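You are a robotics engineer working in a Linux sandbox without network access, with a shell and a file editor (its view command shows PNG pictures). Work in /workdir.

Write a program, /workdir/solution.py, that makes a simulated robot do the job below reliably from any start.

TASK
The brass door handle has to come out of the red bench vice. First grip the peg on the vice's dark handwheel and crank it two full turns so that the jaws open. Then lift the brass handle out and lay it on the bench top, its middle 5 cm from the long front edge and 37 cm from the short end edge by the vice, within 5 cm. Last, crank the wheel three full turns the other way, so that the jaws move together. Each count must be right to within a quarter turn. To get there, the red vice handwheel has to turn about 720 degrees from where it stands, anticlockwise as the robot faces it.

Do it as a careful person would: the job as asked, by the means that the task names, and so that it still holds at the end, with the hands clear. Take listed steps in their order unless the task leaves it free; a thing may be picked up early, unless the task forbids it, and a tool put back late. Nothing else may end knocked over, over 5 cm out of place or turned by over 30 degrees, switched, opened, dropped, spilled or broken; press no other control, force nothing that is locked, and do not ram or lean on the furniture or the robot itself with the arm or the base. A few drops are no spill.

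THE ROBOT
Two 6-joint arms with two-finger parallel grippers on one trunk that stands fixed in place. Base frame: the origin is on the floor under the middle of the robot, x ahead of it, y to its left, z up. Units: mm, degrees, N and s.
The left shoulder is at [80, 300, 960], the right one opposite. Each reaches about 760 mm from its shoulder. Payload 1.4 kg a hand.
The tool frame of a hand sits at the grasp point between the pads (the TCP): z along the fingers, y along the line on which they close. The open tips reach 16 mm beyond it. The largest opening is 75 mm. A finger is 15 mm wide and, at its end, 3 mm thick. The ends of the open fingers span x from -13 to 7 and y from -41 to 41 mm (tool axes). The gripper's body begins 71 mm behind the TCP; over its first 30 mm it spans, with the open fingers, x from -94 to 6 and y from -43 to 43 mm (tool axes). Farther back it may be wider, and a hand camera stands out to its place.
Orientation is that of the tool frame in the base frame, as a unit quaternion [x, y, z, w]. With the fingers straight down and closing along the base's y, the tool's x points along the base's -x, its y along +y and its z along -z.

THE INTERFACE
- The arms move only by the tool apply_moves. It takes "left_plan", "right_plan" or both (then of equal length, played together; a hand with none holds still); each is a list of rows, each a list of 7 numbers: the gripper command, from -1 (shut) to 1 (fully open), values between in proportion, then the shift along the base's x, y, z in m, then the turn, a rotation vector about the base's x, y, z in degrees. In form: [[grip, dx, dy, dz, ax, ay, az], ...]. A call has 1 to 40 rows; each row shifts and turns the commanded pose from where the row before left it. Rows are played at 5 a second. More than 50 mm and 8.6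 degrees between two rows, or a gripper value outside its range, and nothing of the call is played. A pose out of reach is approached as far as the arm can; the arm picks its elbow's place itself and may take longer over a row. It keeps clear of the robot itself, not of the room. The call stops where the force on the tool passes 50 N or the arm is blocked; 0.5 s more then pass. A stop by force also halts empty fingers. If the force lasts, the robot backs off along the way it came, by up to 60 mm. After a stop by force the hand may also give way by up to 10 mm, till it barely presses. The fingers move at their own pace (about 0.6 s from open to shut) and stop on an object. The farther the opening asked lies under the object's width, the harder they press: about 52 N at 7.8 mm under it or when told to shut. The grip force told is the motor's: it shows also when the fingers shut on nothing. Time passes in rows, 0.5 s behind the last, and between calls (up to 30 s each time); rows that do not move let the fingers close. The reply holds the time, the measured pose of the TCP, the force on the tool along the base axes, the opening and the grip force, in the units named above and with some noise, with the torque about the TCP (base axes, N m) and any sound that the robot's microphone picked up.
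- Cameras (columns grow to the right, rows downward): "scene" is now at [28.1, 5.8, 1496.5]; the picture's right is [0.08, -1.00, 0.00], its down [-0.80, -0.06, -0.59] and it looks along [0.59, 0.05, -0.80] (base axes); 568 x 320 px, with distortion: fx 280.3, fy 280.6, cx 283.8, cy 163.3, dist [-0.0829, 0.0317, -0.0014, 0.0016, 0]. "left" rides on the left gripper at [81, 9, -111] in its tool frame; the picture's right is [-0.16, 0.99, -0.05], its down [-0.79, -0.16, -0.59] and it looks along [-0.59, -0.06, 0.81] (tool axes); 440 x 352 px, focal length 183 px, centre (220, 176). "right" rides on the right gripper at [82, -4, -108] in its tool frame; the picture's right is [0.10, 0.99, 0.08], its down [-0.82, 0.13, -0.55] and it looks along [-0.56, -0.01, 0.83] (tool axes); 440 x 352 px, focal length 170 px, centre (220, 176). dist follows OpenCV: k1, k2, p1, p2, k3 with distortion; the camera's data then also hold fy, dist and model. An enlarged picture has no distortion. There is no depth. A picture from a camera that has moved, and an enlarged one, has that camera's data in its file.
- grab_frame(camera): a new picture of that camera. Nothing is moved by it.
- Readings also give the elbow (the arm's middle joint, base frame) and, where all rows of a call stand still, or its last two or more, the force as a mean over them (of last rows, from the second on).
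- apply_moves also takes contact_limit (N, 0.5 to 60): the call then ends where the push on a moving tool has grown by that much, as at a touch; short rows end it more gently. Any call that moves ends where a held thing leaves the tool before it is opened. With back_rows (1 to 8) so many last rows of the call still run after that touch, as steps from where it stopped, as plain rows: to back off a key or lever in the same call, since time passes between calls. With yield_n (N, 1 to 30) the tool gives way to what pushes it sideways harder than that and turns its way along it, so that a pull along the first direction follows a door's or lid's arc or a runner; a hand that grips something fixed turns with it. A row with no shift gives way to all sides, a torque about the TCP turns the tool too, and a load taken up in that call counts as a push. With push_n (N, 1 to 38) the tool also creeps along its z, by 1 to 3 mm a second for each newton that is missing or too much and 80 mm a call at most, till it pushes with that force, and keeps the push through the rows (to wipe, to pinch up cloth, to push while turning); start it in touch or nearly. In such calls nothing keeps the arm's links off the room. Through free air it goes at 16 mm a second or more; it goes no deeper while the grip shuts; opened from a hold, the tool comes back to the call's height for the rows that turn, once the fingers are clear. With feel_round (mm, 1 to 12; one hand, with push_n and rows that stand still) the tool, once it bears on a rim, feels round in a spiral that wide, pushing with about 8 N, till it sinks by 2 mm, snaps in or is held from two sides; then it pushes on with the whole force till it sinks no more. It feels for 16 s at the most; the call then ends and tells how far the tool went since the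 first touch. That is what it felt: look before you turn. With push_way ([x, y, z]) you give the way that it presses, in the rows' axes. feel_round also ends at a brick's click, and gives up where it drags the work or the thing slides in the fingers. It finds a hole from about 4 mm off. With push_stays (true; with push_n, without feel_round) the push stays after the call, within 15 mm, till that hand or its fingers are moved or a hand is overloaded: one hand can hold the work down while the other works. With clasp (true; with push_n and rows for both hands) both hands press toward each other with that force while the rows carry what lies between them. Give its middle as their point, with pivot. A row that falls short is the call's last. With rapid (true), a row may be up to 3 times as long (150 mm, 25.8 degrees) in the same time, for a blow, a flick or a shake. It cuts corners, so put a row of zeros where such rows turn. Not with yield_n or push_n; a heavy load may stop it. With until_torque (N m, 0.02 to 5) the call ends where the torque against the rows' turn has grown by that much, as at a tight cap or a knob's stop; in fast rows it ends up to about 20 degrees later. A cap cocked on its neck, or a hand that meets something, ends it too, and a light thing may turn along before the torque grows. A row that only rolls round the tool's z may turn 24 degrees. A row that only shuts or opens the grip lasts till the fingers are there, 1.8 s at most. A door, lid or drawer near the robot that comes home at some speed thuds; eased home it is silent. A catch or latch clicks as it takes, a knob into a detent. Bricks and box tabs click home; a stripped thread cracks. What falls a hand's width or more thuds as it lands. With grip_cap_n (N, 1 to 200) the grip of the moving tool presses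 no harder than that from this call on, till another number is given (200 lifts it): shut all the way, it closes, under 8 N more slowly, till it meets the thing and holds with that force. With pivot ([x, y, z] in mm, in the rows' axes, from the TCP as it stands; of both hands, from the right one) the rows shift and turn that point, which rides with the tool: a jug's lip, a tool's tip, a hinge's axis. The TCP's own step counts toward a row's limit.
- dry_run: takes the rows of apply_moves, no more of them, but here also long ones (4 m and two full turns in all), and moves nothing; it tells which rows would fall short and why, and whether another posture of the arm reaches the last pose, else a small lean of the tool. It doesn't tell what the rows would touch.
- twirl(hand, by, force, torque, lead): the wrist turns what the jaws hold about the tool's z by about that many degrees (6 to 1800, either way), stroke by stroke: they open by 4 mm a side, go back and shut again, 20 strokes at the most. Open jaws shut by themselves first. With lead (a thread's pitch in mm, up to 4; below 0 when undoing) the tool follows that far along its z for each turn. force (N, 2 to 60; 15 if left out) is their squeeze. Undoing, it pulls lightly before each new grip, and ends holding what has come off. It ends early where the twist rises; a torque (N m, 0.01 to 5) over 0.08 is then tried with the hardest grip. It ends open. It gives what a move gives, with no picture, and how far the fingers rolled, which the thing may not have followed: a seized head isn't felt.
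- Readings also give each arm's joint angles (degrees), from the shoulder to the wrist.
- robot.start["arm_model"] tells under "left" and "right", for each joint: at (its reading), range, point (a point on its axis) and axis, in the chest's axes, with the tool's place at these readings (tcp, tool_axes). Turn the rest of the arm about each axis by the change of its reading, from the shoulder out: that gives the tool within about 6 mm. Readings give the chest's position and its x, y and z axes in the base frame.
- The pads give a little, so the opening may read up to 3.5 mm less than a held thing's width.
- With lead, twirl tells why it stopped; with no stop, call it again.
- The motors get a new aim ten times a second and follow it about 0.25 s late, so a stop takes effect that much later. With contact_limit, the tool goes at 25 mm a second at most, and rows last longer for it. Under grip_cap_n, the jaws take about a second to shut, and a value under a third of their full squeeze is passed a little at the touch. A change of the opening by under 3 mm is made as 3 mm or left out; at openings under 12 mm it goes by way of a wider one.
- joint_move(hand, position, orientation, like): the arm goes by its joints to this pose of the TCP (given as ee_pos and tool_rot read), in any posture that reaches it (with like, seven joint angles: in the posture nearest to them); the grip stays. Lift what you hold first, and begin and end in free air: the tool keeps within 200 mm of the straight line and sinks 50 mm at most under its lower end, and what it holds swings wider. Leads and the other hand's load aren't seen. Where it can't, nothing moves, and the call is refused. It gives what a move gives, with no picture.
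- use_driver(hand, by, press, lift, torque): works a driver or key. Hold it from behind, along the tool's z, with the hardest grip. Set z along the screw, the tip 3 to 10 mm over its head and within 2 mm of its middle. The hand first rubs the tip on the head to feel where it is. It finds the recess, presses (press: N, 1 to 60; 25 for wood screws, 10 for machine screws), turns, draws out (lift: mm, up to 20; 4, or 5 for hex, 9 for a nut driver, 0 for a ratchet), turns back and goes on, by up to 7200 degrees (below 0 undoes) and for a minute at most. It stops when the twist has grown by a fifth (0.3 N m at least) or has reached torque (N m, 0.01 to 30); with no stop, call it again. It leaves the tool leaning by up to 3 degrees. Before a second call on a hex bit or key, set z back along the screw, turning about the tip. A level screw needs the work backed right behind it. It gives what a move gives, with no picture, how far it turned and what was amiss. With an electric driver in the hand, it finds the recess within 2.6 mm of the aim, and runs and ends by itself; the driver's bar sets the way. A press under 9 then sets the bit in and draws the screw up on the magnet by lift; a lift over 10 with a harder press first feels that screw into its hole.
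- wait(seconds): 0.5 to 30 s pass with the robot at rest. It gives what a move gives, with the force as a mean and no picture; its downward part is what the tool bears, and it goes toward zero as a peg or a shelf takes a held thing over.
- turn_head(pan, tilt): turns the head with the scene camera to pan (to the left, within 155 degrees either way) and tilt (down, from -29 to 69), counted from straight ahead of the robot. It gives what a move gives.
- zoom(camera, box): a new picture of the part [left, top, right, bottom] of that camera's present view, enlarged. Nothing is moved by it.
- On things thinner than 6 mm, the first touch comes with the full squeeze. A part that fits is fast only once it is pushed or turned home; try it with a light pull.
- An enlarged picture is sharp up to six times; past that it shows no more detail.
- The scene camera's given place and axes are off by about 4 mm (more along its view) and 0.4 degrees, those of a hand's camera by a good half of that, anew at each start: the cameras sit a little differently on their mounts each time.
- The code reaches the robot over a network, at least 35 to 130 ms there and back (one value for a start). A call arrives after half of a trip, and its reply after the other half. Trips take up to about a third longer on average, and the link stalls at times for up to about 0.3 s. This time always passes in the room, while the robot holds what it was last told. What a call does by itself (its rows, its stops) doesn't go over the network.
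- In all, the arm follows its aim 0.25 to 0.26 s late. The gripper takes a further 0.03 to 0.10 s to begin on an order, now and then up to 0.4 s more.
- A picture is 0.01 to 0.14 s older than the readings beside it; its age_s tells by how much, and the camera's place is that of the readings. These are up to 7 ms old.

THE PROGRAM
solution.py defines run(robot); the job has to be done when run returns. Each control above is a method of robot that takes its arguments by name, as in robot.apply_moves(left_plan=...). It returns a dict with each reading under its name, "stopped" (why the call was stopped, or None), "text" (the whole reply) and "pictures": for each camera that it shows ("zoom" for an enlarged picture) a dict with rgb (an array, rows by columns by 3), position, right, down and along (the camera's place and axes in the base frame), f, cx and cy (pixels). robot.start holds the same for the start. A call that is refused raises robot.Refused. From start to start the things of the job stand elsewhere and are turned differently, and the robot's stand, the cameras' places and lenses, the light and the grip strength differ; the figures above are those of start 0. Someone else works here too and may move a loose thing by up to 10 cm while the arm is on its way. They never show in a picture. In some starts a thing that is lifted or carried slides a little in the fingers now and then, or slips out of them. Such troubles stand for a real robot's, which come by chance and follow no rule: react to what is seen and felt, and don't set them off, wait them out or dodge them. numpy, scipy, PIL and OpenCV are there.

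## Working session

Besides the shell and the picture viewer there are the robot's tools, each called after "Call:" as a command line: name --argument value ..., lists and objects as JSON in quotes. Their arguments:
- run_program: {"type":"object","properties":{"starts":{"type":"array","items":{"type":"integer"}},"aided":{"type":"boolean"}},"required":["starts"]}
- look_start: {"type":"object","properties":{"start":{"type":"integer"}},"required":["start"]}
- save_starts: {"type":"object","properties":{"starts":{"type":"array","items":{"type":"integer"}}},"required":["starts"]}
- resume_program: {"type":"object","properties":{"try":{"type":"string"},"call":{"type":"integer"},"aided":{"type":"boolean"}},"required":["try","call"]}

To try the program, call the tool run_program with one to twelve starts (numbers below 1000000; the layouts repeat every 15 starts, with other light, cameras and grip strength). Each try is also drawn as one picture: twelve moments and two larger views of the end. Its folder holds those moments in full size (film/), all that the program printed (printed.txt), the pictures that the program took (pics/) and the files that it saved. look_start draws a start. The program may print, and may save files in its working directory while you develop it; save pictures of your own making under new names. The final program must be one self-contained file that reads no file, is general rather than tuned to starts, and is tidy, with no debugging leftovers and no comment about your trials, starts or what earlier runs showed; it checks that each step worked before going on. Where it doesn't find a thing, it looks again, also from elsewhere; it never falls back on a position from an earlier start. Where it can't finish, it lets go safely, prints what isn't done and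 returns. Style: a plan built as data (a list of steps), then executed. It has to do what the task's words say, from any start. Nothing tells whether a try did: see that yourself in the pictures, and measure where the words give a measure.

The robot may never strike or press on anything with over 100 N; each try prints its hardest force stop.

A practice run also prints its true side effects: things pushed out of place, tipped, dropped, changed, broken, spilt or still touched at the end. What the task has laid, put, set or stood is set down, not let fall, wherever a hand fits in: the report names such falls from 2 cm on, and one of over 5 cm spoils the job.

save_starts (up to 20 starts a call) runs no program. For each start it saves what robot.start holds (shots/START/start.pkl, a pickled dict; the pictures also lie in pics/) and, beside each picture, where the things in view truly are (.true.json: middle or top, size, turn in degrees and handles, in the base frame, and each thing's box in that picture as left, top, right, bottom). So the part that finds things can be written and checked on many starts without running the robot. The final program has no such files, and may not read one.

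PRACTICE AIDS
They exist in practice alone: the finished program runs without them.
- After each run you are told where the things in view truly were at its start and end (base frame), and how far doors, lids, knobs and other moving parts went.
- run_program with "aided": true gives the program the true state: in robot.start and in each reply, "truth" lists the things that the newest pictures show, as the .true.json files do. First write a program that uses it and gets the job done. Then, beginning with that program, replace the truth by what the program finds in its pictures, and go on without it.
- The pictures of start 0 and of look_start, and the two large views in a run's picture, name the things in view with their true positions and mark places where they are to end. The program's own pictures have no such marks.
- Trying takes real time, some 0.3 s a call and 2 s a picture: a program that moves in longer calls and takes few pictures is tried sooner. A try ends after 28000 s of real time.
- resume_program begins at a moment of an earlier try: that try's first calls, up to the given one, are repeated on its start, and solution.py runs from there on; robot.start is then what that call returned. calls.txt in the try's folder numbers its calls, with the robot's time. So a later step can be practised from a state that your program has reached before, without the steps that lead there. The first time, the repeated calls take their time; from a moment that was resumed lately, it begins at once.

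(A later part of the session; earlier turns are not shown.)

View /tmp/m0.png

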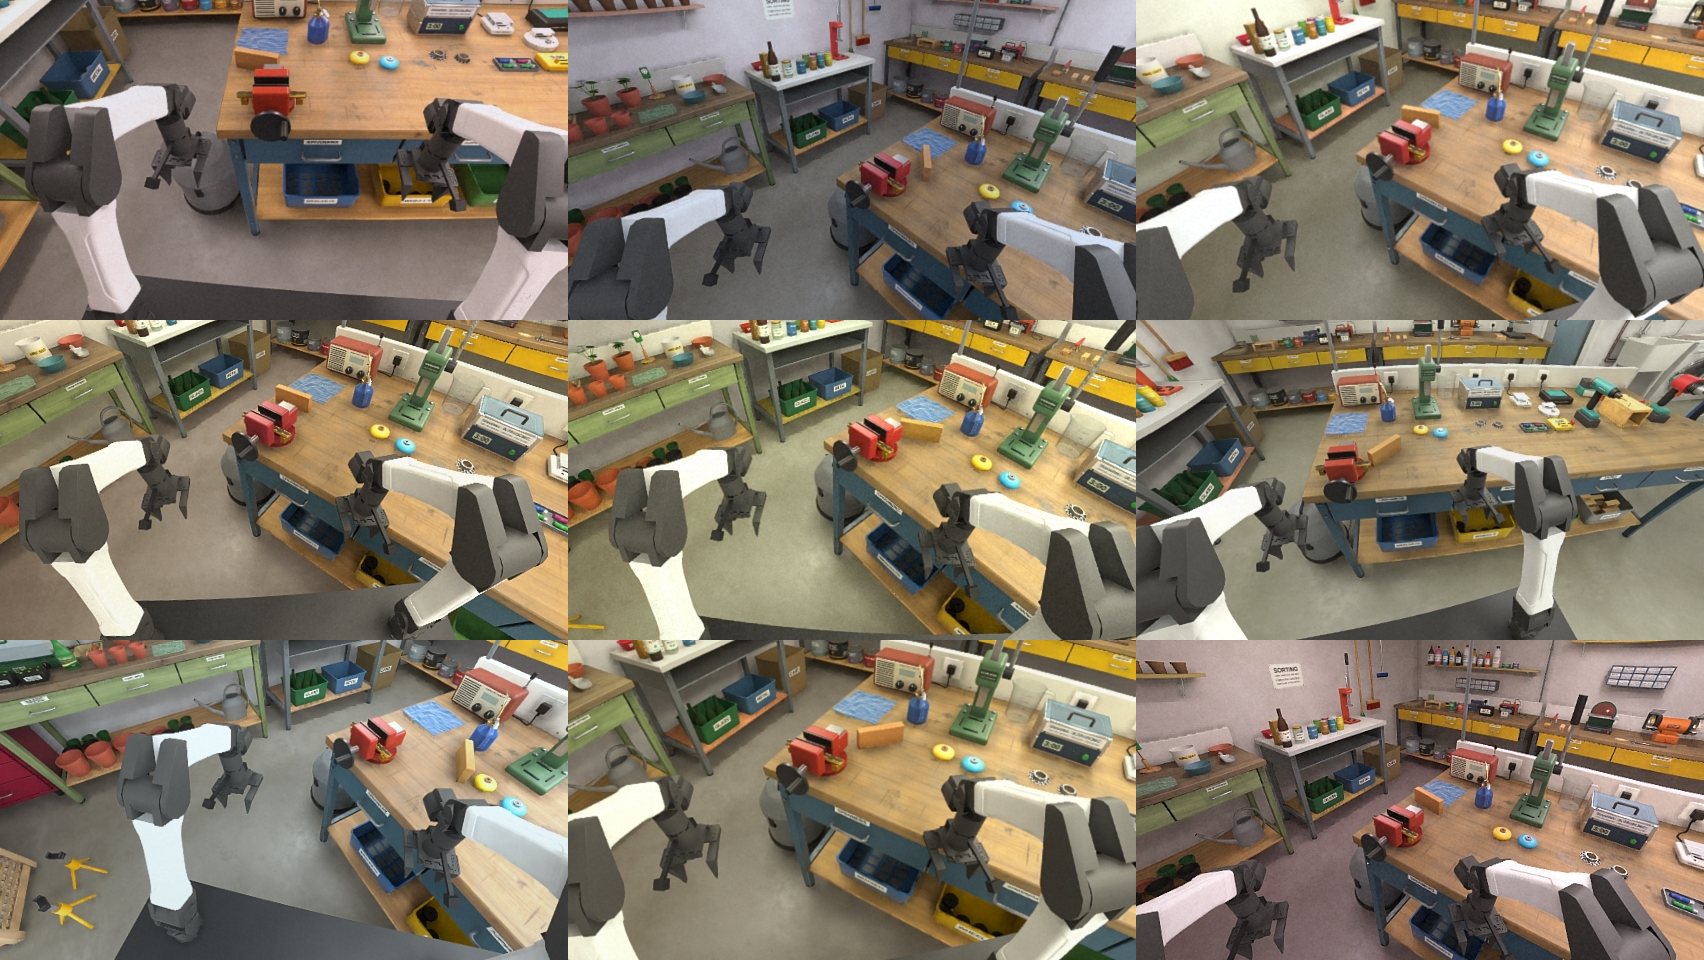

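View /tmp/m1.png

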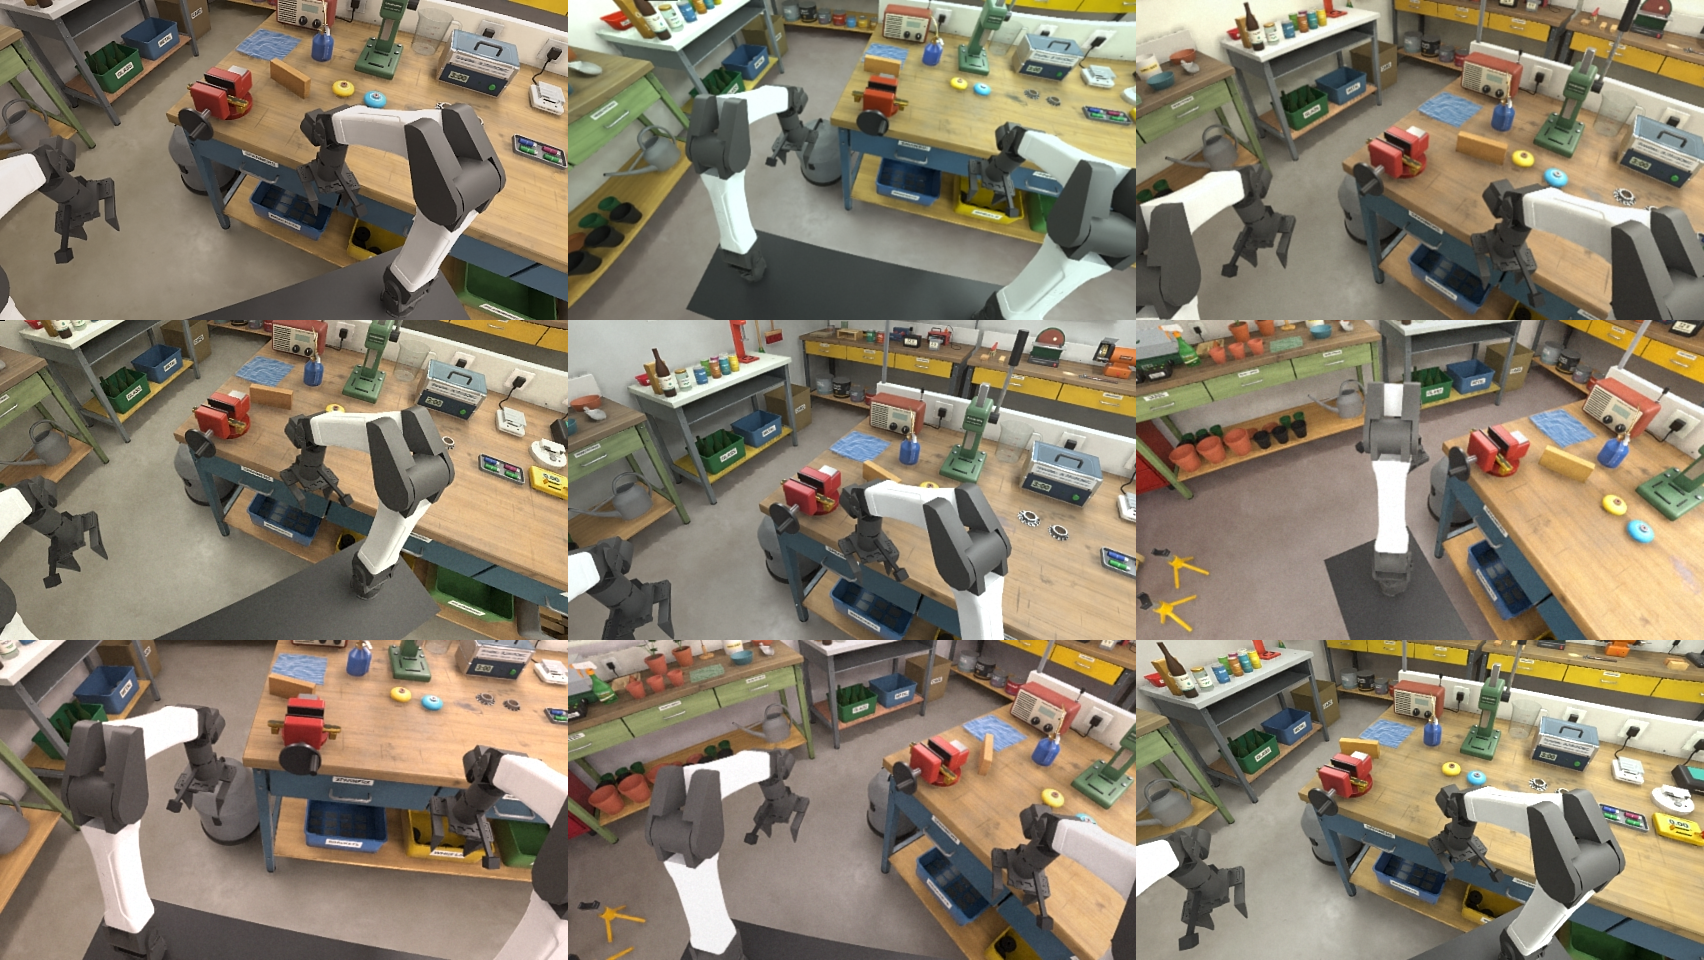

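```bash
cd /workdir; cat > solution.py <<'E'
import numpy as np, pickle
def proj(p,X):
    d=np.array(X)-p['position']; z=d@p['along']
    return p['cx']+p['f']*(d@p['right'])/z, p['cy']+p['f']*(d@p['down'])/z
def run(robot):
    s=robot.start
    print(s['truth'])
    tr=s['truth']
    if isinstance(tr,dict): tr=tr.get('things',tr)
    T={t['name']:t for t in tr}
    w=np.array(T['red vice handwheel']['pivot']); h=np.array(T['brass door handle']['centre'])
    c=(w+h)/2-np.array([0,0,1496])
    r=robot.turn_head(pan=float(np.degrees(np.arctan2(c[1],c[0]))),tilt=float(np.degrees(np.arctan2(-c[2],np.hypot(c[0],c[1])-28))))
    print(r['text']); print(r['pictures'].keys())
    p=r['pictures']['scene']
    out=[r]
    for X,hw in (((w+h)/2,90),(w,47),(h,47)):
        u,v=proj(p,X)
        r=robot.zoom(camera='scene',box=[int(u-hw),int(v-hw*.5634),int(u+hw),int(v+hw*.5634)])
        print(r['text'],{k:(v if k!='rgb' else v.shape) for k,v in r['pictures']['zoom'].items()})
        out.append(r)
    u,v=proj(p,(w+h)/2)
    r=robot.zoom(camera='scene',box=[int(u-50),int(v-50),int(u+50),int(v+50)])
    print(r['text'],{k:(v if k!='rgb' else v.shape) for k,v in r['pictures']['zoom'].items()})
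    out.append(r)
    pickle.dump(out,open('out.pkl','wb'))
E
```

```text
(no output)
```

Call:
run_program --starts '[0,1]' --aided true

```text
start 0: the program crashed; ended at 1 s after 1 calls; force stops 0; side effects: none; picture: runs/002_start0/film.png
truly, at the start (base frame, mm): red vice handwheel middle [553.0, 79.0, 945.0], turned to 1740.0 degrees (shut 0.0, open 3600.0); brass door handle middle [660.0, 91.0, 952.0], turned 94.0 degrees; main bench top [1091.0, -810.0, 882.0], turned -86.0 degrees; red vice jaw middle [650.0, 91.0, 960.0], slid to 29.0 (shut 0.0, open 60.0)
truly, at the end (base frame, mm): red vice handwheel middle [553.0, 79.0, 945.0], turned to 1740.0 degrees (shut 0.0, open 3600.0); brass door handle middle [660.0, 91.0, 952.0], turned 94.0 degrees; main bench top [1091.0, -810.0, 882.0], turned -86.0 degrees; red vice jaw middle [650.0, 91.0, 960.0], slid to 29.0 (shut 0.0, open 60.0)
truly, parts that move: red vice handwheel turns from 0 (shut) to 3600 (open) degrees: 1740 at the start, 1740 to 1740 on the way, 1740 at the end; red vice jaw slides from 0 (shut) to 60 (open) mm: 29 at the start, 29 to 29 on the way, 29 at the end
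[{'name': 'red vice handwheel', 'centre': [553.0, 79.0, 945.0], 'handles': [[520.0, 45.0, 963.0]], 'moves': 'turns', 'axis': [-1.0, -0.07, 0.0], 'pivot': [557.0, 84.0, 942.0], 'now': 1740.0, 'shut_open': [0.0, 3600.0]}, {'name': 'brass door handle', 'centre': [660.0, 91.0, 952.0], 'size': [200.0, 28.0, 34.0], 'yaw': 94.0, 'tilt': 0, 'foot_top_z': [935.0, 969.0]}, {'name': 'main bench', 'top': [1091.0, -810.0, 882.0], 'size': [2180.0, 840.0], 'yaw': -86.0}, {'name': 'red vice jaw', 'centre': [650.0, 91.0, 960.0], 'moves': 'slides', 'axis': [-1.0, -0.07, 0.0], 'now': 29.0, 'shut_open': [0.0, 60.0]}]
t: 1.2
left_ee_pos: [397.7, 299.7, 884.9]
left_tool_rot: [0.006, 1.0, 0.005, 0.002]
left_force: [-0.2, -0.6, -0.4]
left_moment: [0.03, 0.0, 0.0]
left_finger_gap: 75.0
left_grasp_force: 0.0
left_joint angles: [0.4, 26.7, 0.0, 93.3, 59.8, 90.6, -0.3]
left_elbow: [199.2, 299.1, 1196.0]
right_ee_pos: [397.2, -303.4, 884.3]
right_tool_rot: [0.001, 1.0, -0.003, 0.001]
right_force: [-0.2, 0.1, -0.2]
right_moment: [-0.01, 0.0, -0.01]
right_finger_gap: 75.0
right_grasp_force: 0.2
right_joint angles: [-0.4, 26.7, 0.0, 93.4, 59.7, 90.4, -0.3]
right_elbow: [199.1, -301.0, 1196.1]
chest position: [-0.1, 0.1, 959.9]
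chest axes: [[1.0, 0.0, 0.0], [0.0, 1.0, 0.0], [0.0, 0.0, 1.0]]
head pan, tilt: [8.2, 43.1]
dict_keys([])
Traceback (most recent call last):
  File "solution.py", line 15, in run
    p=r['pictures']['scene']
      ~~~~~~~~~~~~~^^^^^^^^^
KeyError: 'scene'

start 1: the program crashed; ended at 1 s after 1 calls; force stops 0; side effects: none; picture: runs/002_start1/film.png
truly, at the start (base frame, mm): red vice handwheel middle [619.0, -22.0, 942.0], turned to 1740.0 degrees (shut 0.0, open 3600.0); brass door handle middle [696.0, -99.0, 949.0], turned 42.0 degrees; screwdrivers drawer middle [254.0, -612.0, 744.0], slid to 0.0 (shut 0.0, open 340.0); spanners drawer middle [634.0, -266.0, 744.0], slid to 0.0 (shut 0.0, open 340.0); skate wheel middle [569.0, -583.0, 891.0], turned 120.0 degrees; second skate wheel bearing middle [569.0, -583.0, 906.0], slid to 0.0 (shut 0.0, open 7.0); skate wheel middle [663.0, -508.0, 891.0], turned 36.0 degrees; skate wheel bearing middle [663.0, -508.0, 906.0], slid to 0.0 (shut 0.0, open 7.0); red vice jaw middle [689.0, -91.0, 956.0], slid to 29.0 (shut 0.0, open 60.0)
truly, at the end (base frame, mm): red vice handwheel middle [619.0, -22.0, 942.0], turned to 1740.0 degrees (shut 0.0, open 3600.0); brass door handle middle [696.0, -99.0, 949.0], turned 42.0 degrees; screwdrivers drawer middle [254.0, -612.0, 744.0], slid to 0.0 (shut 0.0, open 340.0); spanners drawer middle [634.0, -266.0, 744.0], slid to 0.0 (shut 0.0, open 340.0); skate wheel middle [569.0, -583.0, 891.0], turned 120.0 degrees; second skate wheel bearing middle [569.0, -583.0, 906.0], slid to 0.0 (shut 0.0, open 7.0); skate wheel middle [663.0, -508.0, 891.0], turned 36.0 degrees; skate wheel bearing middle [663.0, -508.0, 906.0], slid to 0.0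 (shut 0.0, open 7.0); red vice jaw middle [689.0, -91.0, 956.0], slid to 29.0 (shut 0.0, open 60.0)
truly, parts that move: red vice handwheel turns from 0 (shut) to 3600 (open) degrees: 1740 at the start, 1740 to 1740 on the way, 1740 at the end; screwdrivers drawer slides from 0 (shut) to 340 (open) mm: 0 at the start, 0 to 0 on the way, 0 at the end; spanners drawer slides from 0 (shut) to 340 (open) mm: 0 at the start, 0 to 0 on the way, 0 at the end; second skate wheel bearing slides from 0 (shut) to 7 (open) mm: 0 at the start, 0 to 0 on the way, 0 at the end; skate wheel bearing slides from 0 (shut) to 7 (open) mm: 0 at the start, 0 to 0 on the way, 0 at the end; red vice jaw slides from 0 (shut) to 60 (open) mm: 29 at the start, 29 to 29 on the way, 29 at the end
2.0], 'handles': [[572.0, -17.0, 960.0]], 'moves': 'turns', 'axis': [-0.67, 0.74, 0.0], 'pivot': [626.0, -22.0, 939.0], 'now': 1740.0, 'shut_open': [0.0, 3600.0]}, {'name': 'brass door handle', 'centre': [696.0, -99.0, 949.0], 'size': [200.0, 28.0, 34.0], 'yaw': 42.0, 'tilt': 0, 'foot_top_z': [932.0, 966.0]}, {'name': 'screwdrivers drawer', 'centre': [254.0, -612.0, 744.0], 'handles': [[143.0, -491.0, 759.0]], 'moves': 'slides', 'axis': [-0.67, 0.74, 0.0], 'now': 0.0, 'shut_open': [0.0, 340.0]}, {'name': 'spanners drawer', 'centre': [634.0, -266.0, 744.0], 'handles': [[524.0, -144.0, 759.0]], 'moves': 'slides', 'axis': [-0.67, 0.74, 0.0], 'now': 0.0, 'shut_open': [0.0, 340.0]}, {'name': 'skate wheel', 'centre': [569.0, -583.0, 891.0], 'size': [71.0, 71.0, 24.0], 'yaw': 120.0, 'tilt': 0, 'foot_top_z': [879.0, 903.0]}, {'name': 'second skate wheel bearing', 'centre': [569.0, -583.0, 906.0], 'moves': 'slides', 'axis': [0.0, 0.0, -1.0], 'now': 0.0, 'shut_open': [0.0, 7.0]}, {'name': 'skate wheel', 'centre':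 [663.0, -508.0, 891.0], 'size': [71.0, 71.0, 24.0], 'yaw': 36.0, 'tilt': 0, 'foot_top_z': [879.0, 903.0]}, {'name': 'skate wheel bearing', 'centre': [663.0, -508.0, 906.0], 'moves': 'slides', 'axis': [0.0, 0.0, -1.0], 'now': 0.0, 'shut_open': [0.0, 7.0]}, {'name': 'red vice jaw', 'centre': [689.0, -91.0, 956.0], 'moves': 'slides', 'axis': [-0.67, 0.74, 0.0], 'now': 29.0, 'shut_open': [0.0, 60.0]}]
t: 1.1
left_ee_pos: [396.6, 297.3, 884.9]
left_tool_rot: [0.004, 1.0, -0.003, -0.001]
left_force: [0.3, -0.4, 0.9]
left_moment: [0.03, 0.02, 0.04]
left_finger_gap: 75.0
left_grasp_force: 0.1
left_joint angles: [0.3, 26.7, 0.0, 93.3, 60.1, 89.6, -0.3]
left_elbow: [199.2, 299.0, 1196.0]
right_ee_pos: [305.7, -300.5, 884.3]
right_tool_rot: [0.0, 1.0, 0.004, 0.001]
right_force: [0.6, 0.6, 0.1]
right_moment: [0.0, -0.03, -0.01]
right_finger_gap: 75.0
right_grasp_force: 0.1
right_joint angles: [-0.4, 7.9, 0.0, 118.4, 53.6, 89.5, -0.4]
right_elbow: [115.9, -300.2, 1220.9]
chest position: [-0.0, 0.0, 960.0]
chest axes: [[1.0, 0.0, 0.0], [0.0, 1.0, 0.0], [0.0, 0.0, 1.0]]
head pan, tilt: [-5.2, 40.9]
dict_keys([])
Traceback (most recent call last):
  File "solution.py", line 15, in run
    p=r['pictures']['scene']
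      ~~~~~~~~~~~~~^^^^^^^^^
KeyError: 'scene'
```

```bash
cd /workdir; sed -i "s/    print(r\['text'\]); print(r\['pictures'\].keys())/    r=robot.grab_frame(camera='scene')/; s/    print(s\['truth'\])//" solution.py
```

```text
(no output)
```

Call:
run_program --starts '[0,1]' --aided true

```text
start 0: the program ran to its end; ended at 2 s after 6 calls; force stops 0; side effects: none; picture: runs/003_start0/film.png
truly, at the start (base frame, mm): red vice handwheel middle [553.0, 79.0, 945.0], turned to 1740.0 degrees (shut 0.0, open 3600.0); brass door handle middle [660.0, 91.0, 952.0], turned 94.0 degrees; main bench top [1091.0, -810.0, 882.0], turned -86.0 degrees; red vice jaw middle [650.0, 91.0, 960.0], slid to 29.0 (shut 0.0, open 60.0)
truly, at the end (base frame, mm): red vice handwheel middle [553.0, 79.0, 945.0], turned to 1740.0 degrees (shut 0.0, open 3600.0); brass door handle middle [660.0, 91.0, 952.0], turned 94.0 degrees; main bench top [1091.0, -810.0, 882.0], turned -86.0 degrees; red vice jaw middle [650.0, 91.0, 960.0], slid to 29.0 (shut 0.0, open 60.0)
truly, parts that move: red vice handwheel turns from 0 (shut) to 3600 (open) degrees: 1740 at the start, 1740 to 1740 on the way, 1740 at the end; red vice jaw slides from 0 (shut) to 60 (open) mm: 29 at the start, 29 to 29 on the way, 29 at the end
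3.12 times; it has an f, cx and cy of its own {'position': array([  36.8,   12. , 1510.8]), 'right': array([ 0.1438, -0.9896,  0.    ]), 'down': array([-0.6766, -0.0983, -0.7297]), 'along': array([ 0.7221,  0.1049, -0.6837]), 'f': 873.9, 'cx': 277.4, 'cy': 142.7, 'age_s': 0.022, 'rgb': (319, 568, 3)}
6.00 times; it has an f, cx and cy of its own {'position': array([  36.8,   12. , 1510.8]), 'right': array([ 0.1438, -0.9896,  0.    ]), 'down': array([-0.6766, -0.0983, -0.7297]), 'along': array([ 0.7221,  0.1049, -0.6837]), 'f': 1681.3, 'cx': 277.1, 'cy': 37.8, 'age_s': 0.025, 'rgb': (319, 568, 3)}
6.01 times; it has an f, cx and cy of its own {'position': array([  36.8,   12. , 1510.8]), 'right': array([ 0.1438, -0.9896,  0.    ]), 'down': array([-0.6766, -0.0983, -0.7297]), 'along': array([ 0.7221,  0.1049, -0.6837]), 'f': 1684.1, 'cx': 264.7, 'cy': 206.2, 'age_s': 0.018, 'rgb': (319, 568, 3)}
3.17 times; it has an f, cx and cy of its own {'position': array([  36.8,   12. , 1510.8]), 'right': array([ 0.1438, -0.9896,  0.    ]), 'down': array([-0.6766, -0.0983, -0.7297]), 'along': array([ 0.7222,  0.1049, -0.6837]), 'f': 889.9, 'cx': 277.0, 'cy': 141.0, 'age_s': 0.045, 'rgb': (319, 568, 3)}

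start 1: the program ran to its end; ended at 2 s after 6 calls; force stops 0; side effects: none; picture: runs/003_start1/film.png
truly, at the start (base frame, mm): red vice handwheel middle [619.0, -22.0, 942.0], turned to 1740.0 degrees (shut 0.0, open 3600.0); brass door handle middle [696.0, -99.0, 949.0], turned 42.0 degrees; screwdrivers drawer middle [254.0, -612.0, 744.0], slid to 0.0 (shut 0.0, open 340.0); spanners drawer middle [634.0, -266.0, 744.0], slid to 0.0 (shut 0.0, open 340.0); skate wheel middle [569.0, -583.0, 891.0], turned 120.0 degrees; second skate wheel bearing middle [569.0, -583.0, 906.0], slid to 0.0 (shut 0.0, open 7.0); skate wheel middle [663.0, -508.0, 891.0], turned 36.0 degrees; skate wheel bearing middle [663.0, -508.0, 906.0], slid to 0.0 (shut 0.0, open 7.0); red vice jaw middle [689.0, -91.0, 956.0], slid to 29.0 (shut 0.0, open 60.0)
truly, at the end (base frame, mm): red vice handwheel middle [619.0, -22.0, 942.0], turned to 1740.0 degrees (shut 0.0, open 3600.0); brass door handle middle [696.0, -99.0, 949.0], turned 42.0 degrees; screwdrivers drawer middle [254.0, -612.0, 744.0], slid to 0.0 (shut 0.0, open 340.0); spanners drawer middle [634.0, -266.0, 744.0], slid to 0.0 (shut 0.0, open 340.0); skate wheel middle [569.0, -583.0, 891.0], turned 120.0 degrees; second skate wheel bearing middle [569.0, -583.0, 906.0], slid to 0.0 (shut 0.0, open 7.0); skate wheel middle [663.0, -508.0, 891.0], turned 36.0 degrees; skate wheel bearing middle [663.0, -508.0, 906.0], slid to 0.0 (shut 0.0, open 7.0); red vice jaw middle [689.0, -91.0, 956.0], slid to 29.0 (shut 0.0, open 60.0)
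truly, parts that move: red vice handwheel turns from 0 (shut) to 3600 (open) degrees: 1740 at the start, 1740 to 1740 on the way, 1740 at the end; screwdrivers drawer slides from 0 (shut) to 340 (open) mm: 0 at the start, 0 to 0 on the way, 0 at the end; spanners drawer slides from 0 (shut) to 340 (open) mm: 0 at the start, 0 to 0 on the way, 0 at the end; second skate wheel bearing slides from 0 (shut) to 7 (open) mm: 0 at the start, 0 to 0 on the way, 0 at the end; skate wheel bearing slides from 0 (shut) to 7 (open) mm: 0 at the start, 0 to 0 on the way, 0 at the end; red vice jaw slides from 0 (shut) to 60 (open) mm: 29 at the start, 29 to 29 on the way, 29 at the end
3.07 times; it has an f, cx and cy of its own {'position': array([  38.9,   -7.7, 1514. ]), 'right': array([-0.0903, -0.9959,  0.    ]), 'down': array([-0.6539,  0.0593, -0.7542]), 'along': array([ 0.7512, -0.0681, -0.6566]), 'f': 747.3, 'cx': 289.9, 'cy': 142.9, 'age_s': 0.015, 'rgb': (319, 568, 3)}
5.96 times; it has an f, cx and cy of its own {'position': array([  38.9,   -7.7, 1514. ]), 'right': array([-0.0903, -0.9959,  0.    ]), 'down': array([-0.6539,  0.0593, -0.7542]), 'along': array([ 0.7512, -0.0681, -0.6566]), 'f': 1450.2, 'cx': 355.7, 'cy': 76.8, 'age_s': 0.039, 'rgb': (319, 568, 3)}
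5.98 times; it has an f, cx and cy of its own {'position': array([  38.9,   -7.7, 1514. ]), 'right': array([-0.0903, -0.9959,  0.    ]), 'down': array([-0.6539,  0.0593, -0.7542]), 'along': array([ 0.7512, -0.0681, -0.6566]), 'f': 1455.1, 'cx': 235.0, 'cy': 179.3, 'age_s': 0.019, 'rgb': (319, 568, 3)}
3.16 times; it has an f, cx and cy of its own {'position': array([  38.9,   -7.7, 1514. ]), 'right': array([-0.0903, -0.9959,  0.    ]), 'down': array([-0.6539,  0.0593, -0.7542]), 'along': array([ 0.7512, -0.0681, -0.6566]), 'f': 769.5, 'cx': 290.0, 'cy': 142.5, 'age_s': 0.033, 'rgb': (319, 568, 3)}
```

```bash
cd /workdir; ls -R runs/003_start0; cat runs/003_start0/calls.txt; mkdir -p dev; cat > dev/mont.py <<'E'
import sys
from PIL import Image
def mont(files,out,cols=3,scale=1):
    ims=[Image.open(f).convert('RGB') if isinstance(f,str) else Image.fromarray(f) for f in files]
    w=max(i.width for i in ims); h=max(i.height for i in ims)
    rows=(len(ims)+cols-1)//cols
    M=Image.new('RGB',(w*cols,h*rows))
    for k,i in enumerate(ims): M.paste(i,((k%cols)*w,(k//cols)*h))
    if scale!=1: M=M.resize((int(M.width*scale),int(M.height*scale)),Image.LANCZOS)
    M.save(out)
if __name__=='__main__':
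    mont(sys.argv[4:],sys.argv[1],int(sys.argv[2]),float(sys.argv[3]))
E
python3 dev/mont.py /tmp/a.png 3 1 $(ls runs/003_start0/pics/*zoom*.png | head -3) $(ls runs/003_start1/pics/*zoom*.png | head -3)
```

```text
runs/003_start0:
calls.txt
film
film.png
out.pkl
pics
printed.txt
solution.py

runs/003_start0/film:
00_0s.png
01_0s.png
02_0s.png
03_1s.png
04_1s.png
05_1s.png
06_1s.png
07_1s.png
08_1s.png
09_2s.png
10_2s.png
11_2s.png

runs/003_start0/pics:
000_left.json
000_left.png
000_right.json
000_right.png
000_scene.json
000_scene.png
002_scene.json
002_scene.png
003_zoom.json
003_zoom.png
004_zoom.json
004_zoom.png
005_zoom.json
005_zoom.png
006_zoom.json
006_zoom.png
1 1.2 s turn_head
2 1.2 s grab_frame
3 1.3 s zoom
4 1.4 s zoom
5 1.4 s zoom
6 1.5 s zoom
```

View /tmp/a.png

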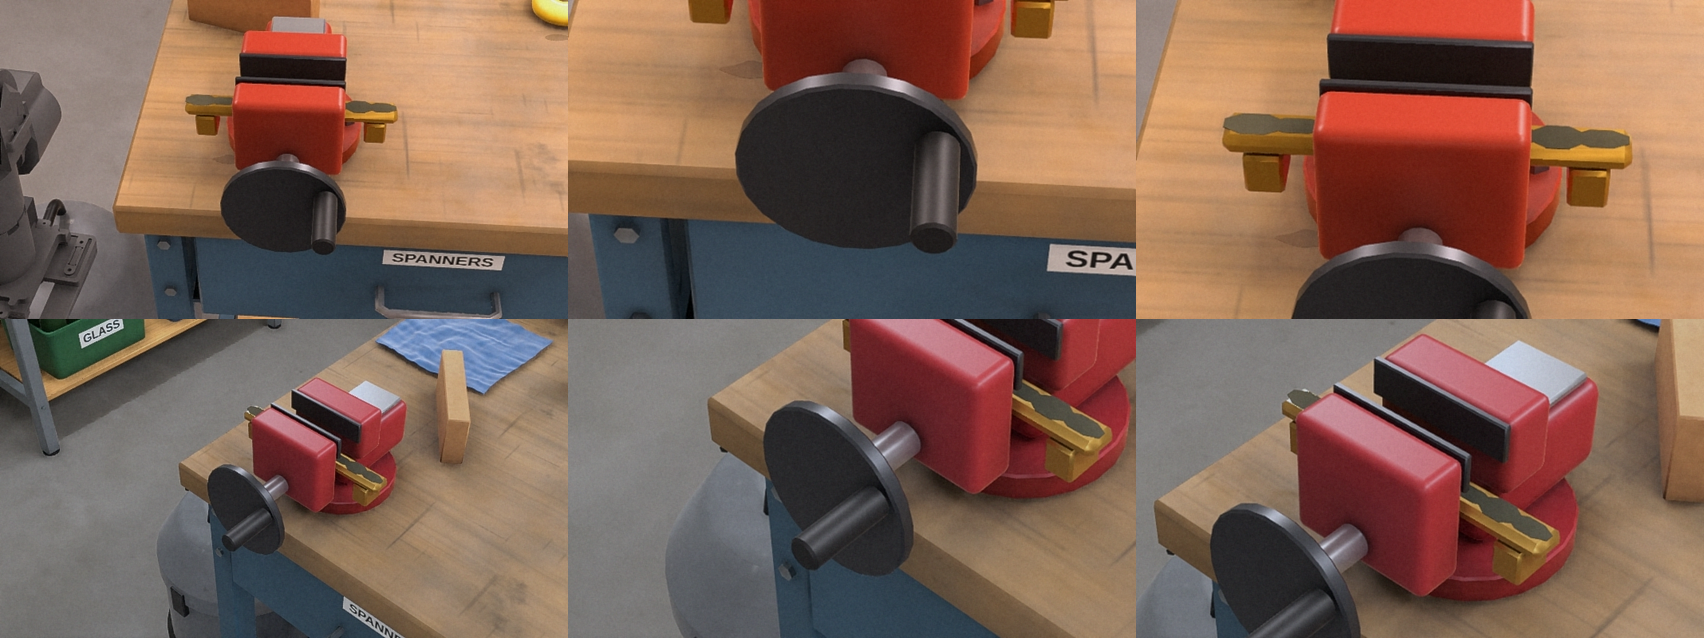

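View /workdir/runs/003_start0/film.png

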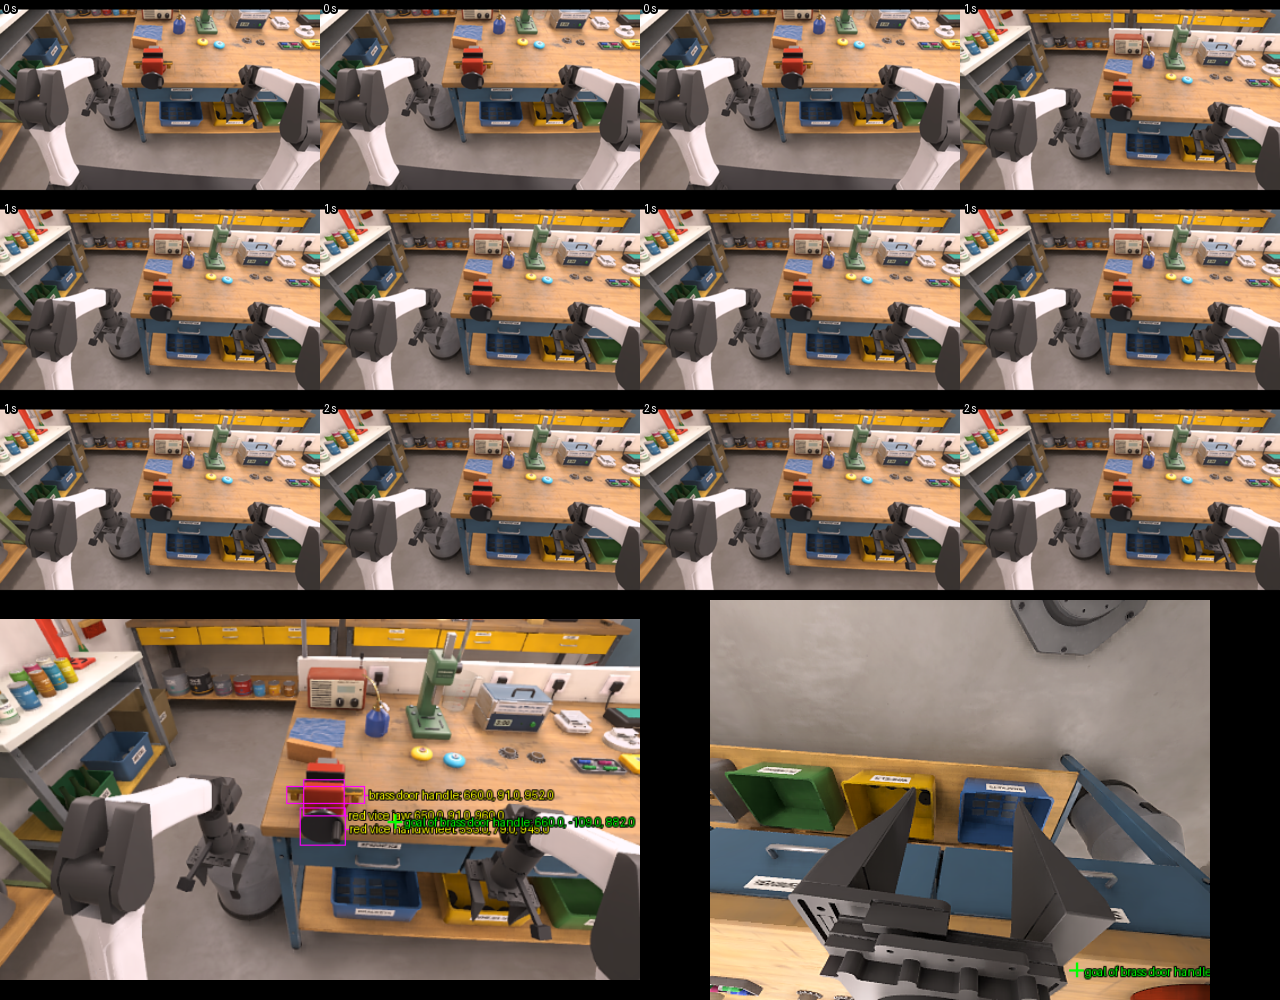

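```bash
cd /workdir; cat > dev/kin.py <<'E'
import numpy as np, pickle, json
from scipy.spatial.transform import Rotation as Rot
from scipy.optimize import least_squares
UP=np.array([0,0,1.])
def unit(v): v=np.asarray(v,float); return v/np.linalg.norm(v)
def rot(axis,deg):
    x,y,z=axis; a=np.radians(deg); K=np.array([[0,-z,y],[z,0,-x],[-y,x,0]])
    return np.eye(3)+np.sin(a)*K+(1-np.cos(a))*K@K
class Kin:
    def __init__(s,start,side):
        m=start['arm_model'][side]; u=[0,1,3,4,5,6]
        c=np.array(start['chest position'])
        s.at=np.array(m['at'])[u]; s.rng=np.array(m['range'])[u]
        s.pt=np.array(m['point'])[u]+c; s.ax=np.array([unit(m['axis'][i]) for i in u])
        s.tcp=np.array(m['tcp'])+c; s.R=np.array(m['tool_axes']).T
    def fk(s,q,full=False):
        R=np.eye(3); t=np.zeros(3); P=[];A=[]
        for p,a,d in zip(s.pt,s.ax,q-s.at):
            P.append(R@p+t);A.append(R@a)
            r=rot(a,d); t=t+R@(p-r@p); R=R@r
        if full: return R@s.tcp+t,R@s.R,np.array(P),np.array(A)
        return R@s.tcp+t,R@s.R
    def ik(s,p,R,q0=None):
        q=s.at.copy() if q0 is None else np.array(q0,float)
        for i in range(60):
            p1,R1,P,A=s.fk(q,True)
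            e=np.r_[p-p1,200*Rot.from_matrix(R@R1.T).as_rotvec()]
            if np.linalg.norm(e)<0.3: break
            J=np.vstack([np.cross(A,p1-P).T,200*A.T])
            dq=np.degrees(np.linalg.solve(J.T@J+100*np.eye(6),J.T@e))
            dq*=min(1,25/abs(dq).max())
            q=np.clip(q+dq,s.rng[:,0],s.rng[:,1])
        return q,np.linalg.norm(e),min((q-s.rng[:,0]).min(),(s.rng[:,1]-q).min())
def truth(n):
    t=json.load(open(f'/workdir/shots/{n%15}/pics/000_scene.true.json'))
    T={x['name']:x for x in t['things']}
    w=np.array(T['red vice handwheel']['pivot']);h=np.array(T['brass door handle']['centre'])
    a=unit(T['red vice handwheel']['axis']); sc=T['brass door handle']['size'][0]/200
    return dict(w=w,h=h,a=a,r=np.cross(UP,a),s=sc)
def start(n): return pickle.load(open(f'/workdir/shots/{n}/start.pkl','rb'))
def frame(z,y):
    z=unit(z); y=unit(y-z*(y@z)); return np.column_stack([np.cross(y,z),y,z])
E
cat > dev/reach.py <<'E'
from kin import *
np.set_printoptions(precision=0,suppress=True,linewidth=200)
for n in (0,1,2,3,5,8,10,12,14):
    T=truth(n); S=start(n); a,r,w,h=T['a'],T['r'],T['w'],T['h']
    print('layout',n,w,a*100)
    for side in ('left','right'):
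        K=Kin(start(0),side)
        o=[]
        for pitch in (0,15,30,45,60,75,90):
          for sg in (1,-1):
            R=frame(-a*np.cos(np.radians(pitch))-UP*np.sin(np.radians(pitch)),sg*r)
            ms=[];q=None
            for th in range(0,360,45):
                p=w+45*a+42*(r*np.cos(np.radians(th))+UP*np.sin(np.radians(th)))
                q,e,m=K.ik(p,R,q); ms.append(m if e<1 else -1)
            if min(ms)>0:o.append((pitch,sg,int(min(ms))))
        print('  crank',side,o)
        for end in (1,-1):
          o=[]
          for lean in range(-60,91,15):
            for sg in (1,-1):
              R=frame(-UP*np.cos(np.radians(lean))-end*r*np.sin(np.radians(lean)),sg*a)
              ms=[];q=None
              for p in (h+end*75*r+10*UP,h+end*75*r+100*UP,h+(200+end*75)*r-45*UP):
                q,e,m=K.ik(p,R,q); ms.append(int(m) if e<1 else -1)
              if ms[0]>0:o.append((lean,sg,ms))
          print('  handle',side,'end',end,o)
E
cd dev; python3 reach.py
```

```text
layout 0 [557.  84. 942.] [-100.   -7.    0.]
  crank left [(0, -1, 10), (15, -1, 44), (30, -1, 51), (45, -1, 52), (60, -1, 24)]
  handle left end 1 []
  handle left end -1 []
  crank right [(0, -1, 25), (15, -1, 40), (30, -1, 48)]
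  handle right end 1 []
  handle right end -1 []
layout 1 [626. -22. 939.] [-67.  74.   0.]
  crank left [(0, -1, 24), (15, -1, 53), (30, -1, 63), (45, -1, 15)]
  handle left end 1 []
  handle left end -1 []
  crank right []
  handle right end 1 [(45, 1, [40, -1, -1]), (60, 1, [58, 51, 44]), (75, 1, [53, 53, 34]), (90, 1, [35, 50, 5])]
  handle right end -1 []
layout 2 [654.   2. 941.] [-69.  72.   0.]
  crank left [(0, -1, 26), (15, -1, 56), (30, -1, 58)]
  handle left end 1 []
  handle left end -1 []
  crank right []
  handle right end 1 [(60, 1, [55, 11, 45]), (75, 1, [53, 53, 36]), (90, 1, [40, 51, 10])]
  handle right end -1 []
layout 3 [604.  75. 960.] [-76.  65.   0.]
  crank left [(0, -1, 18), (15, -1, 49), (30, -1, 62), (45, -1, 48)]
  handle left end 1 []
  handle left end -1 []
  crank right []
  handle right end 1 [(60, 1, [58, 16, 47]), (75, 1, [55, 55, 38]), (90, 1, [42, 53, 12])]
  handle right end -1 []
layout 5 [568. 129. 951.] [-99.  11.   0.]
  crank left [(0, -1, 7), (15, -1, 40), (30, -1, 54), (45, -1, 58), (60, -1, 31)]
  handle left end 1 []
  handle left end -1 []
  crank right [(0, -1, 23), (15, -1, 16)]
  handle right end 1 []
  handle right end -1 []
layout 8 [652. -11. 964.] [-67.  74.   0.]
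  crank left [(0, -1, 31), (15, -1, 57), (30, -1, 49)]
  handle left end 1 []
  handle left end -1 []
  crank right []
  handle right end 1 [(60, 1, [54, -1, 45]), (75, 1, [54, 54, 36]), (90, 1, [43, 51, 14])]
  handle right end -1 []
layout 10 [570.  76. 952.] [-100.    5.    0.]
  crank left [(0, -1, 12), (15, -1, 46), (30, -1, 58), (45, -1, 53), (60, -1, 22)]
  handle left end 1 []
  handle left end -1 []
  crank right [(0, -1, 29), (15, -1, 34), (30, -1, 36)]
  handle right end 1 []
  handle right end -1 []
layout 12 [616. -80. 936.] [-62.  78.   0.]
  crank left [(0, -1, 27), (15, -1, 56), (30, -1, 57)]
  handle left end 1 []
  handle left end -1 []
  crank right []
  handle right end 1 [(45, 1, [50, 11, 53]), (60, 1, [57, 57, 41]), (75, 1, [51, 51, 29]), (90, 1, [30, 48, 1])]
  handle right end -1 []
layout 14 [381. 515. 931.] [-100.    2.    0.]
  crank left [(15, -1, 15), (30, -1, 27), (45, -1, 40), (60, -1, 37), (75, -1, 23), (90, -1, 8)]
  handle left end 1 [(0, -1, [6, -1, -1]), (15, 1, [9, -1, -1]), (15, -1, [14, -1, 14]), (30, 1, [16, -1, 10]), (30, -1, [20, -1, 8]), (45, 1, [21, -1, -1]), (45, -1, [25, 5, -1]), (60, 1, [25, 4, -1]), (60, -1, [28, 10, -1]), (75, 1, [13, 4, -1]), (75, -1, [13, 9, -1])]
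  handle left end -1 [(-60, 1, [34, 34, 21]), (-45, 1, [35, 5, 26]), (-45, -1, [1, 1, 27]), (-30, 1, [14, -1, -1]), (-30, -1, [2, 2, 27])]
  crank right []
  handle right end 1 []
  handle right end -1 []
```

```bash
cd /workdir; cat > dev/base.py <<'E'
import numpy as np, pickle
from scipy.spatial.transform import Rotation as Rot
np.set_printoptions(precision=1,suppress=True,linewidth=200)
UP=np.array([0,0,1.])
def unit(v): v=np.asarray(v,float); return v/np.linalg.norm(v)
def frame(z,y):
    z=unit(z); y=unit(y-z*(y@z)); return np.column_stack([np.cross(y,z),y,z])
def sind(a): return np.sin(np.radians(a))
def cosd(a): return np.cos(np.radians(a))
def proj(p,X):
    d=np.array(X)-p['position']; z=d@p['along']
    return p['cx']+p['f']*(d@p['right'])/z, p['cy']+p['f']*(d@p['down'])/z
LOG=[]
class Arm:
    def __init__(s,robot,side):
        s.robot=robot; s.side=side; s.r=robot.start; s.grip=1 if s.gap>60 else -1
    p=property(lambda s:np.array(s.r[s.side+'_ee_pos']))
    R=property(lambda s:Rot.from_quat(s.r[s.side+'_tool_rot']).as_matrix())
    F=property(lambda s:np.array(s.r[s.side+'_force']))
    M=property(lambda s:np.array(s.r[s.side+'_moment']))
    gap=property(lambda s:s.r[s.side+'_finger_gap'])
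    q=property(lambda s:np.array(s.r[s.side+'_joint angles']))
    def play(s,rows,**k):
        for i in range(0,len(rows),40):
            s.r=s.robot.apply_moves(**{s.side+'_plan':[[float(x) for x in r] for r in rows[i:i+40]]},**k)
            if s.r['stopped']: print('STOP',s.r['stopped']); break
        return s.r
    def show(s,t=''):
        print(t,'t',s.r['t'],'p',s.p,'F',s.F,'M',s.M*100,'gap',s.gap,s.r[s.side+'_grasp_force'],'q',s.q.round())
    def goto(s,p,R=None,step=25,**k):
        R=s.R if R is None else R
        d=p-s.p; w=np.degrees(Rot.from_matrix(R@s.R.T).as_rotvec())
        n=int(max(1,np.ceil(np.linalg.norm(d)/step),np.ceil(np.linalg.norm(w)/8)))
        s.play([[s.grip,*(d/n/1000),*(w/n)]]*n,**k)
        print('goto err',s.p-p,np.degrees(Rot.from_matrix(s.R@R.T).as_rotvec()),'F',s.F)
def things(r):
    return {t['name']:t for t in r['truth']}
def geom(r):
    T=things(r)
    w=np.array(T['red vice handwheel']['pivot']); h=np.array(T['brass door handle']['centre']); a=unit(T['red vice handwheel']['axis'])
    return w,h,a,np.cross(UP,a)
def face(robot,X):
    c=X-np.array([0,0,1505])
    robot.turn_head(pan=float(np.degrees(np.arctan2(c[1],c[0]))),tilt=float(np.degrees(np.arctan2(-c[2],np.hypot(c[0],c[1])-35))))
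    r=robot.grab_frame(camera='scene'); LOG.append(r)
    return r['pictures']['scene']
def zoom(robot,cam,p,X,k):
    H,W=p['rgb'].shape[:2]; u,v=proj(p,X); hw=W/k/2; hh=H/k/2
    u=np.clip(u,hw,W-hw); v=np.clip(v,hh,H-hh)
    r=robot.zoom(camera=cam,box=[int(u-hw),int(v-hh),int(u+hw),int(v+hh)]); LOG.append(r)
    return r
def grab(robot,cam):
    r=robot.grab_frame(camera=cam); LOG.append(r); return r['pictures'][cam]
def run(robot):
    try: main(robot)
    finally: pickle.dump(LOG,open('out.pkl','wb'))
E
cat > dev/e1.py <<'E'
def main(robot):
    w,h,a,r=geom(robot.start)
    p=face(robot,(w+h)/2)
    zoom(robot,'scene',p,(w+h)/2,3); zoom(robot,'scene',p,h,5)
    A=Arm(robot,'right')
    A.goto(A.p+UP*200)
    print(A.r['pictures'].keys(), A.r['text'])
    for k in range(3):
        A.play([[1,0,0,0,0,0,0]]); A.show()
    for k in range(6):
        A.play([[1,0,0,0.002,0,0,0]]); A.show()
    R=frame(-UP*cosd(60)-r*sind(60),a)
    A.goto(h+r*150+UP*90,R); A.show()
    q=grab(robot,'right'); zoom(robot,'right',q,h+r*75,3)
    zoom(robot,'scene',p,A.p-R[:,2]*60,3)
    A.goto(h+r*150+UP*20,R); A.show()
    q=grab(robot,'right'); zoom(robot,'right',q,h+r*75,3)
    R=frame(-UP*cosd(45)-r*sind(45),a)
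    A.goto(h+r*110+UP*50,R); A.show()
    q=grab(robot,'right'); zoom(robot,'right',q,h+r*75,2)
    zoom(robot,'scene',p,A.p-R[:,2]*60,3)
    A.goto(h+r*190+UP*50,R); A.show()
    L=Arm(robot,'left')
    R=frame(-a*cosd(30)-UP*sind(30),-r)
    L.goto(w+a*110+r*40+UP*20,R); L.show()
    q=grab(robot,'left'); zoom(robot,'left',q,h+r*75,4)
    zoom(robot,'scene',p,L.p-R[:,2]*60,3)
E
cat dev/base.py dev/e1.py > solution.py
```

```text
(no output)
```

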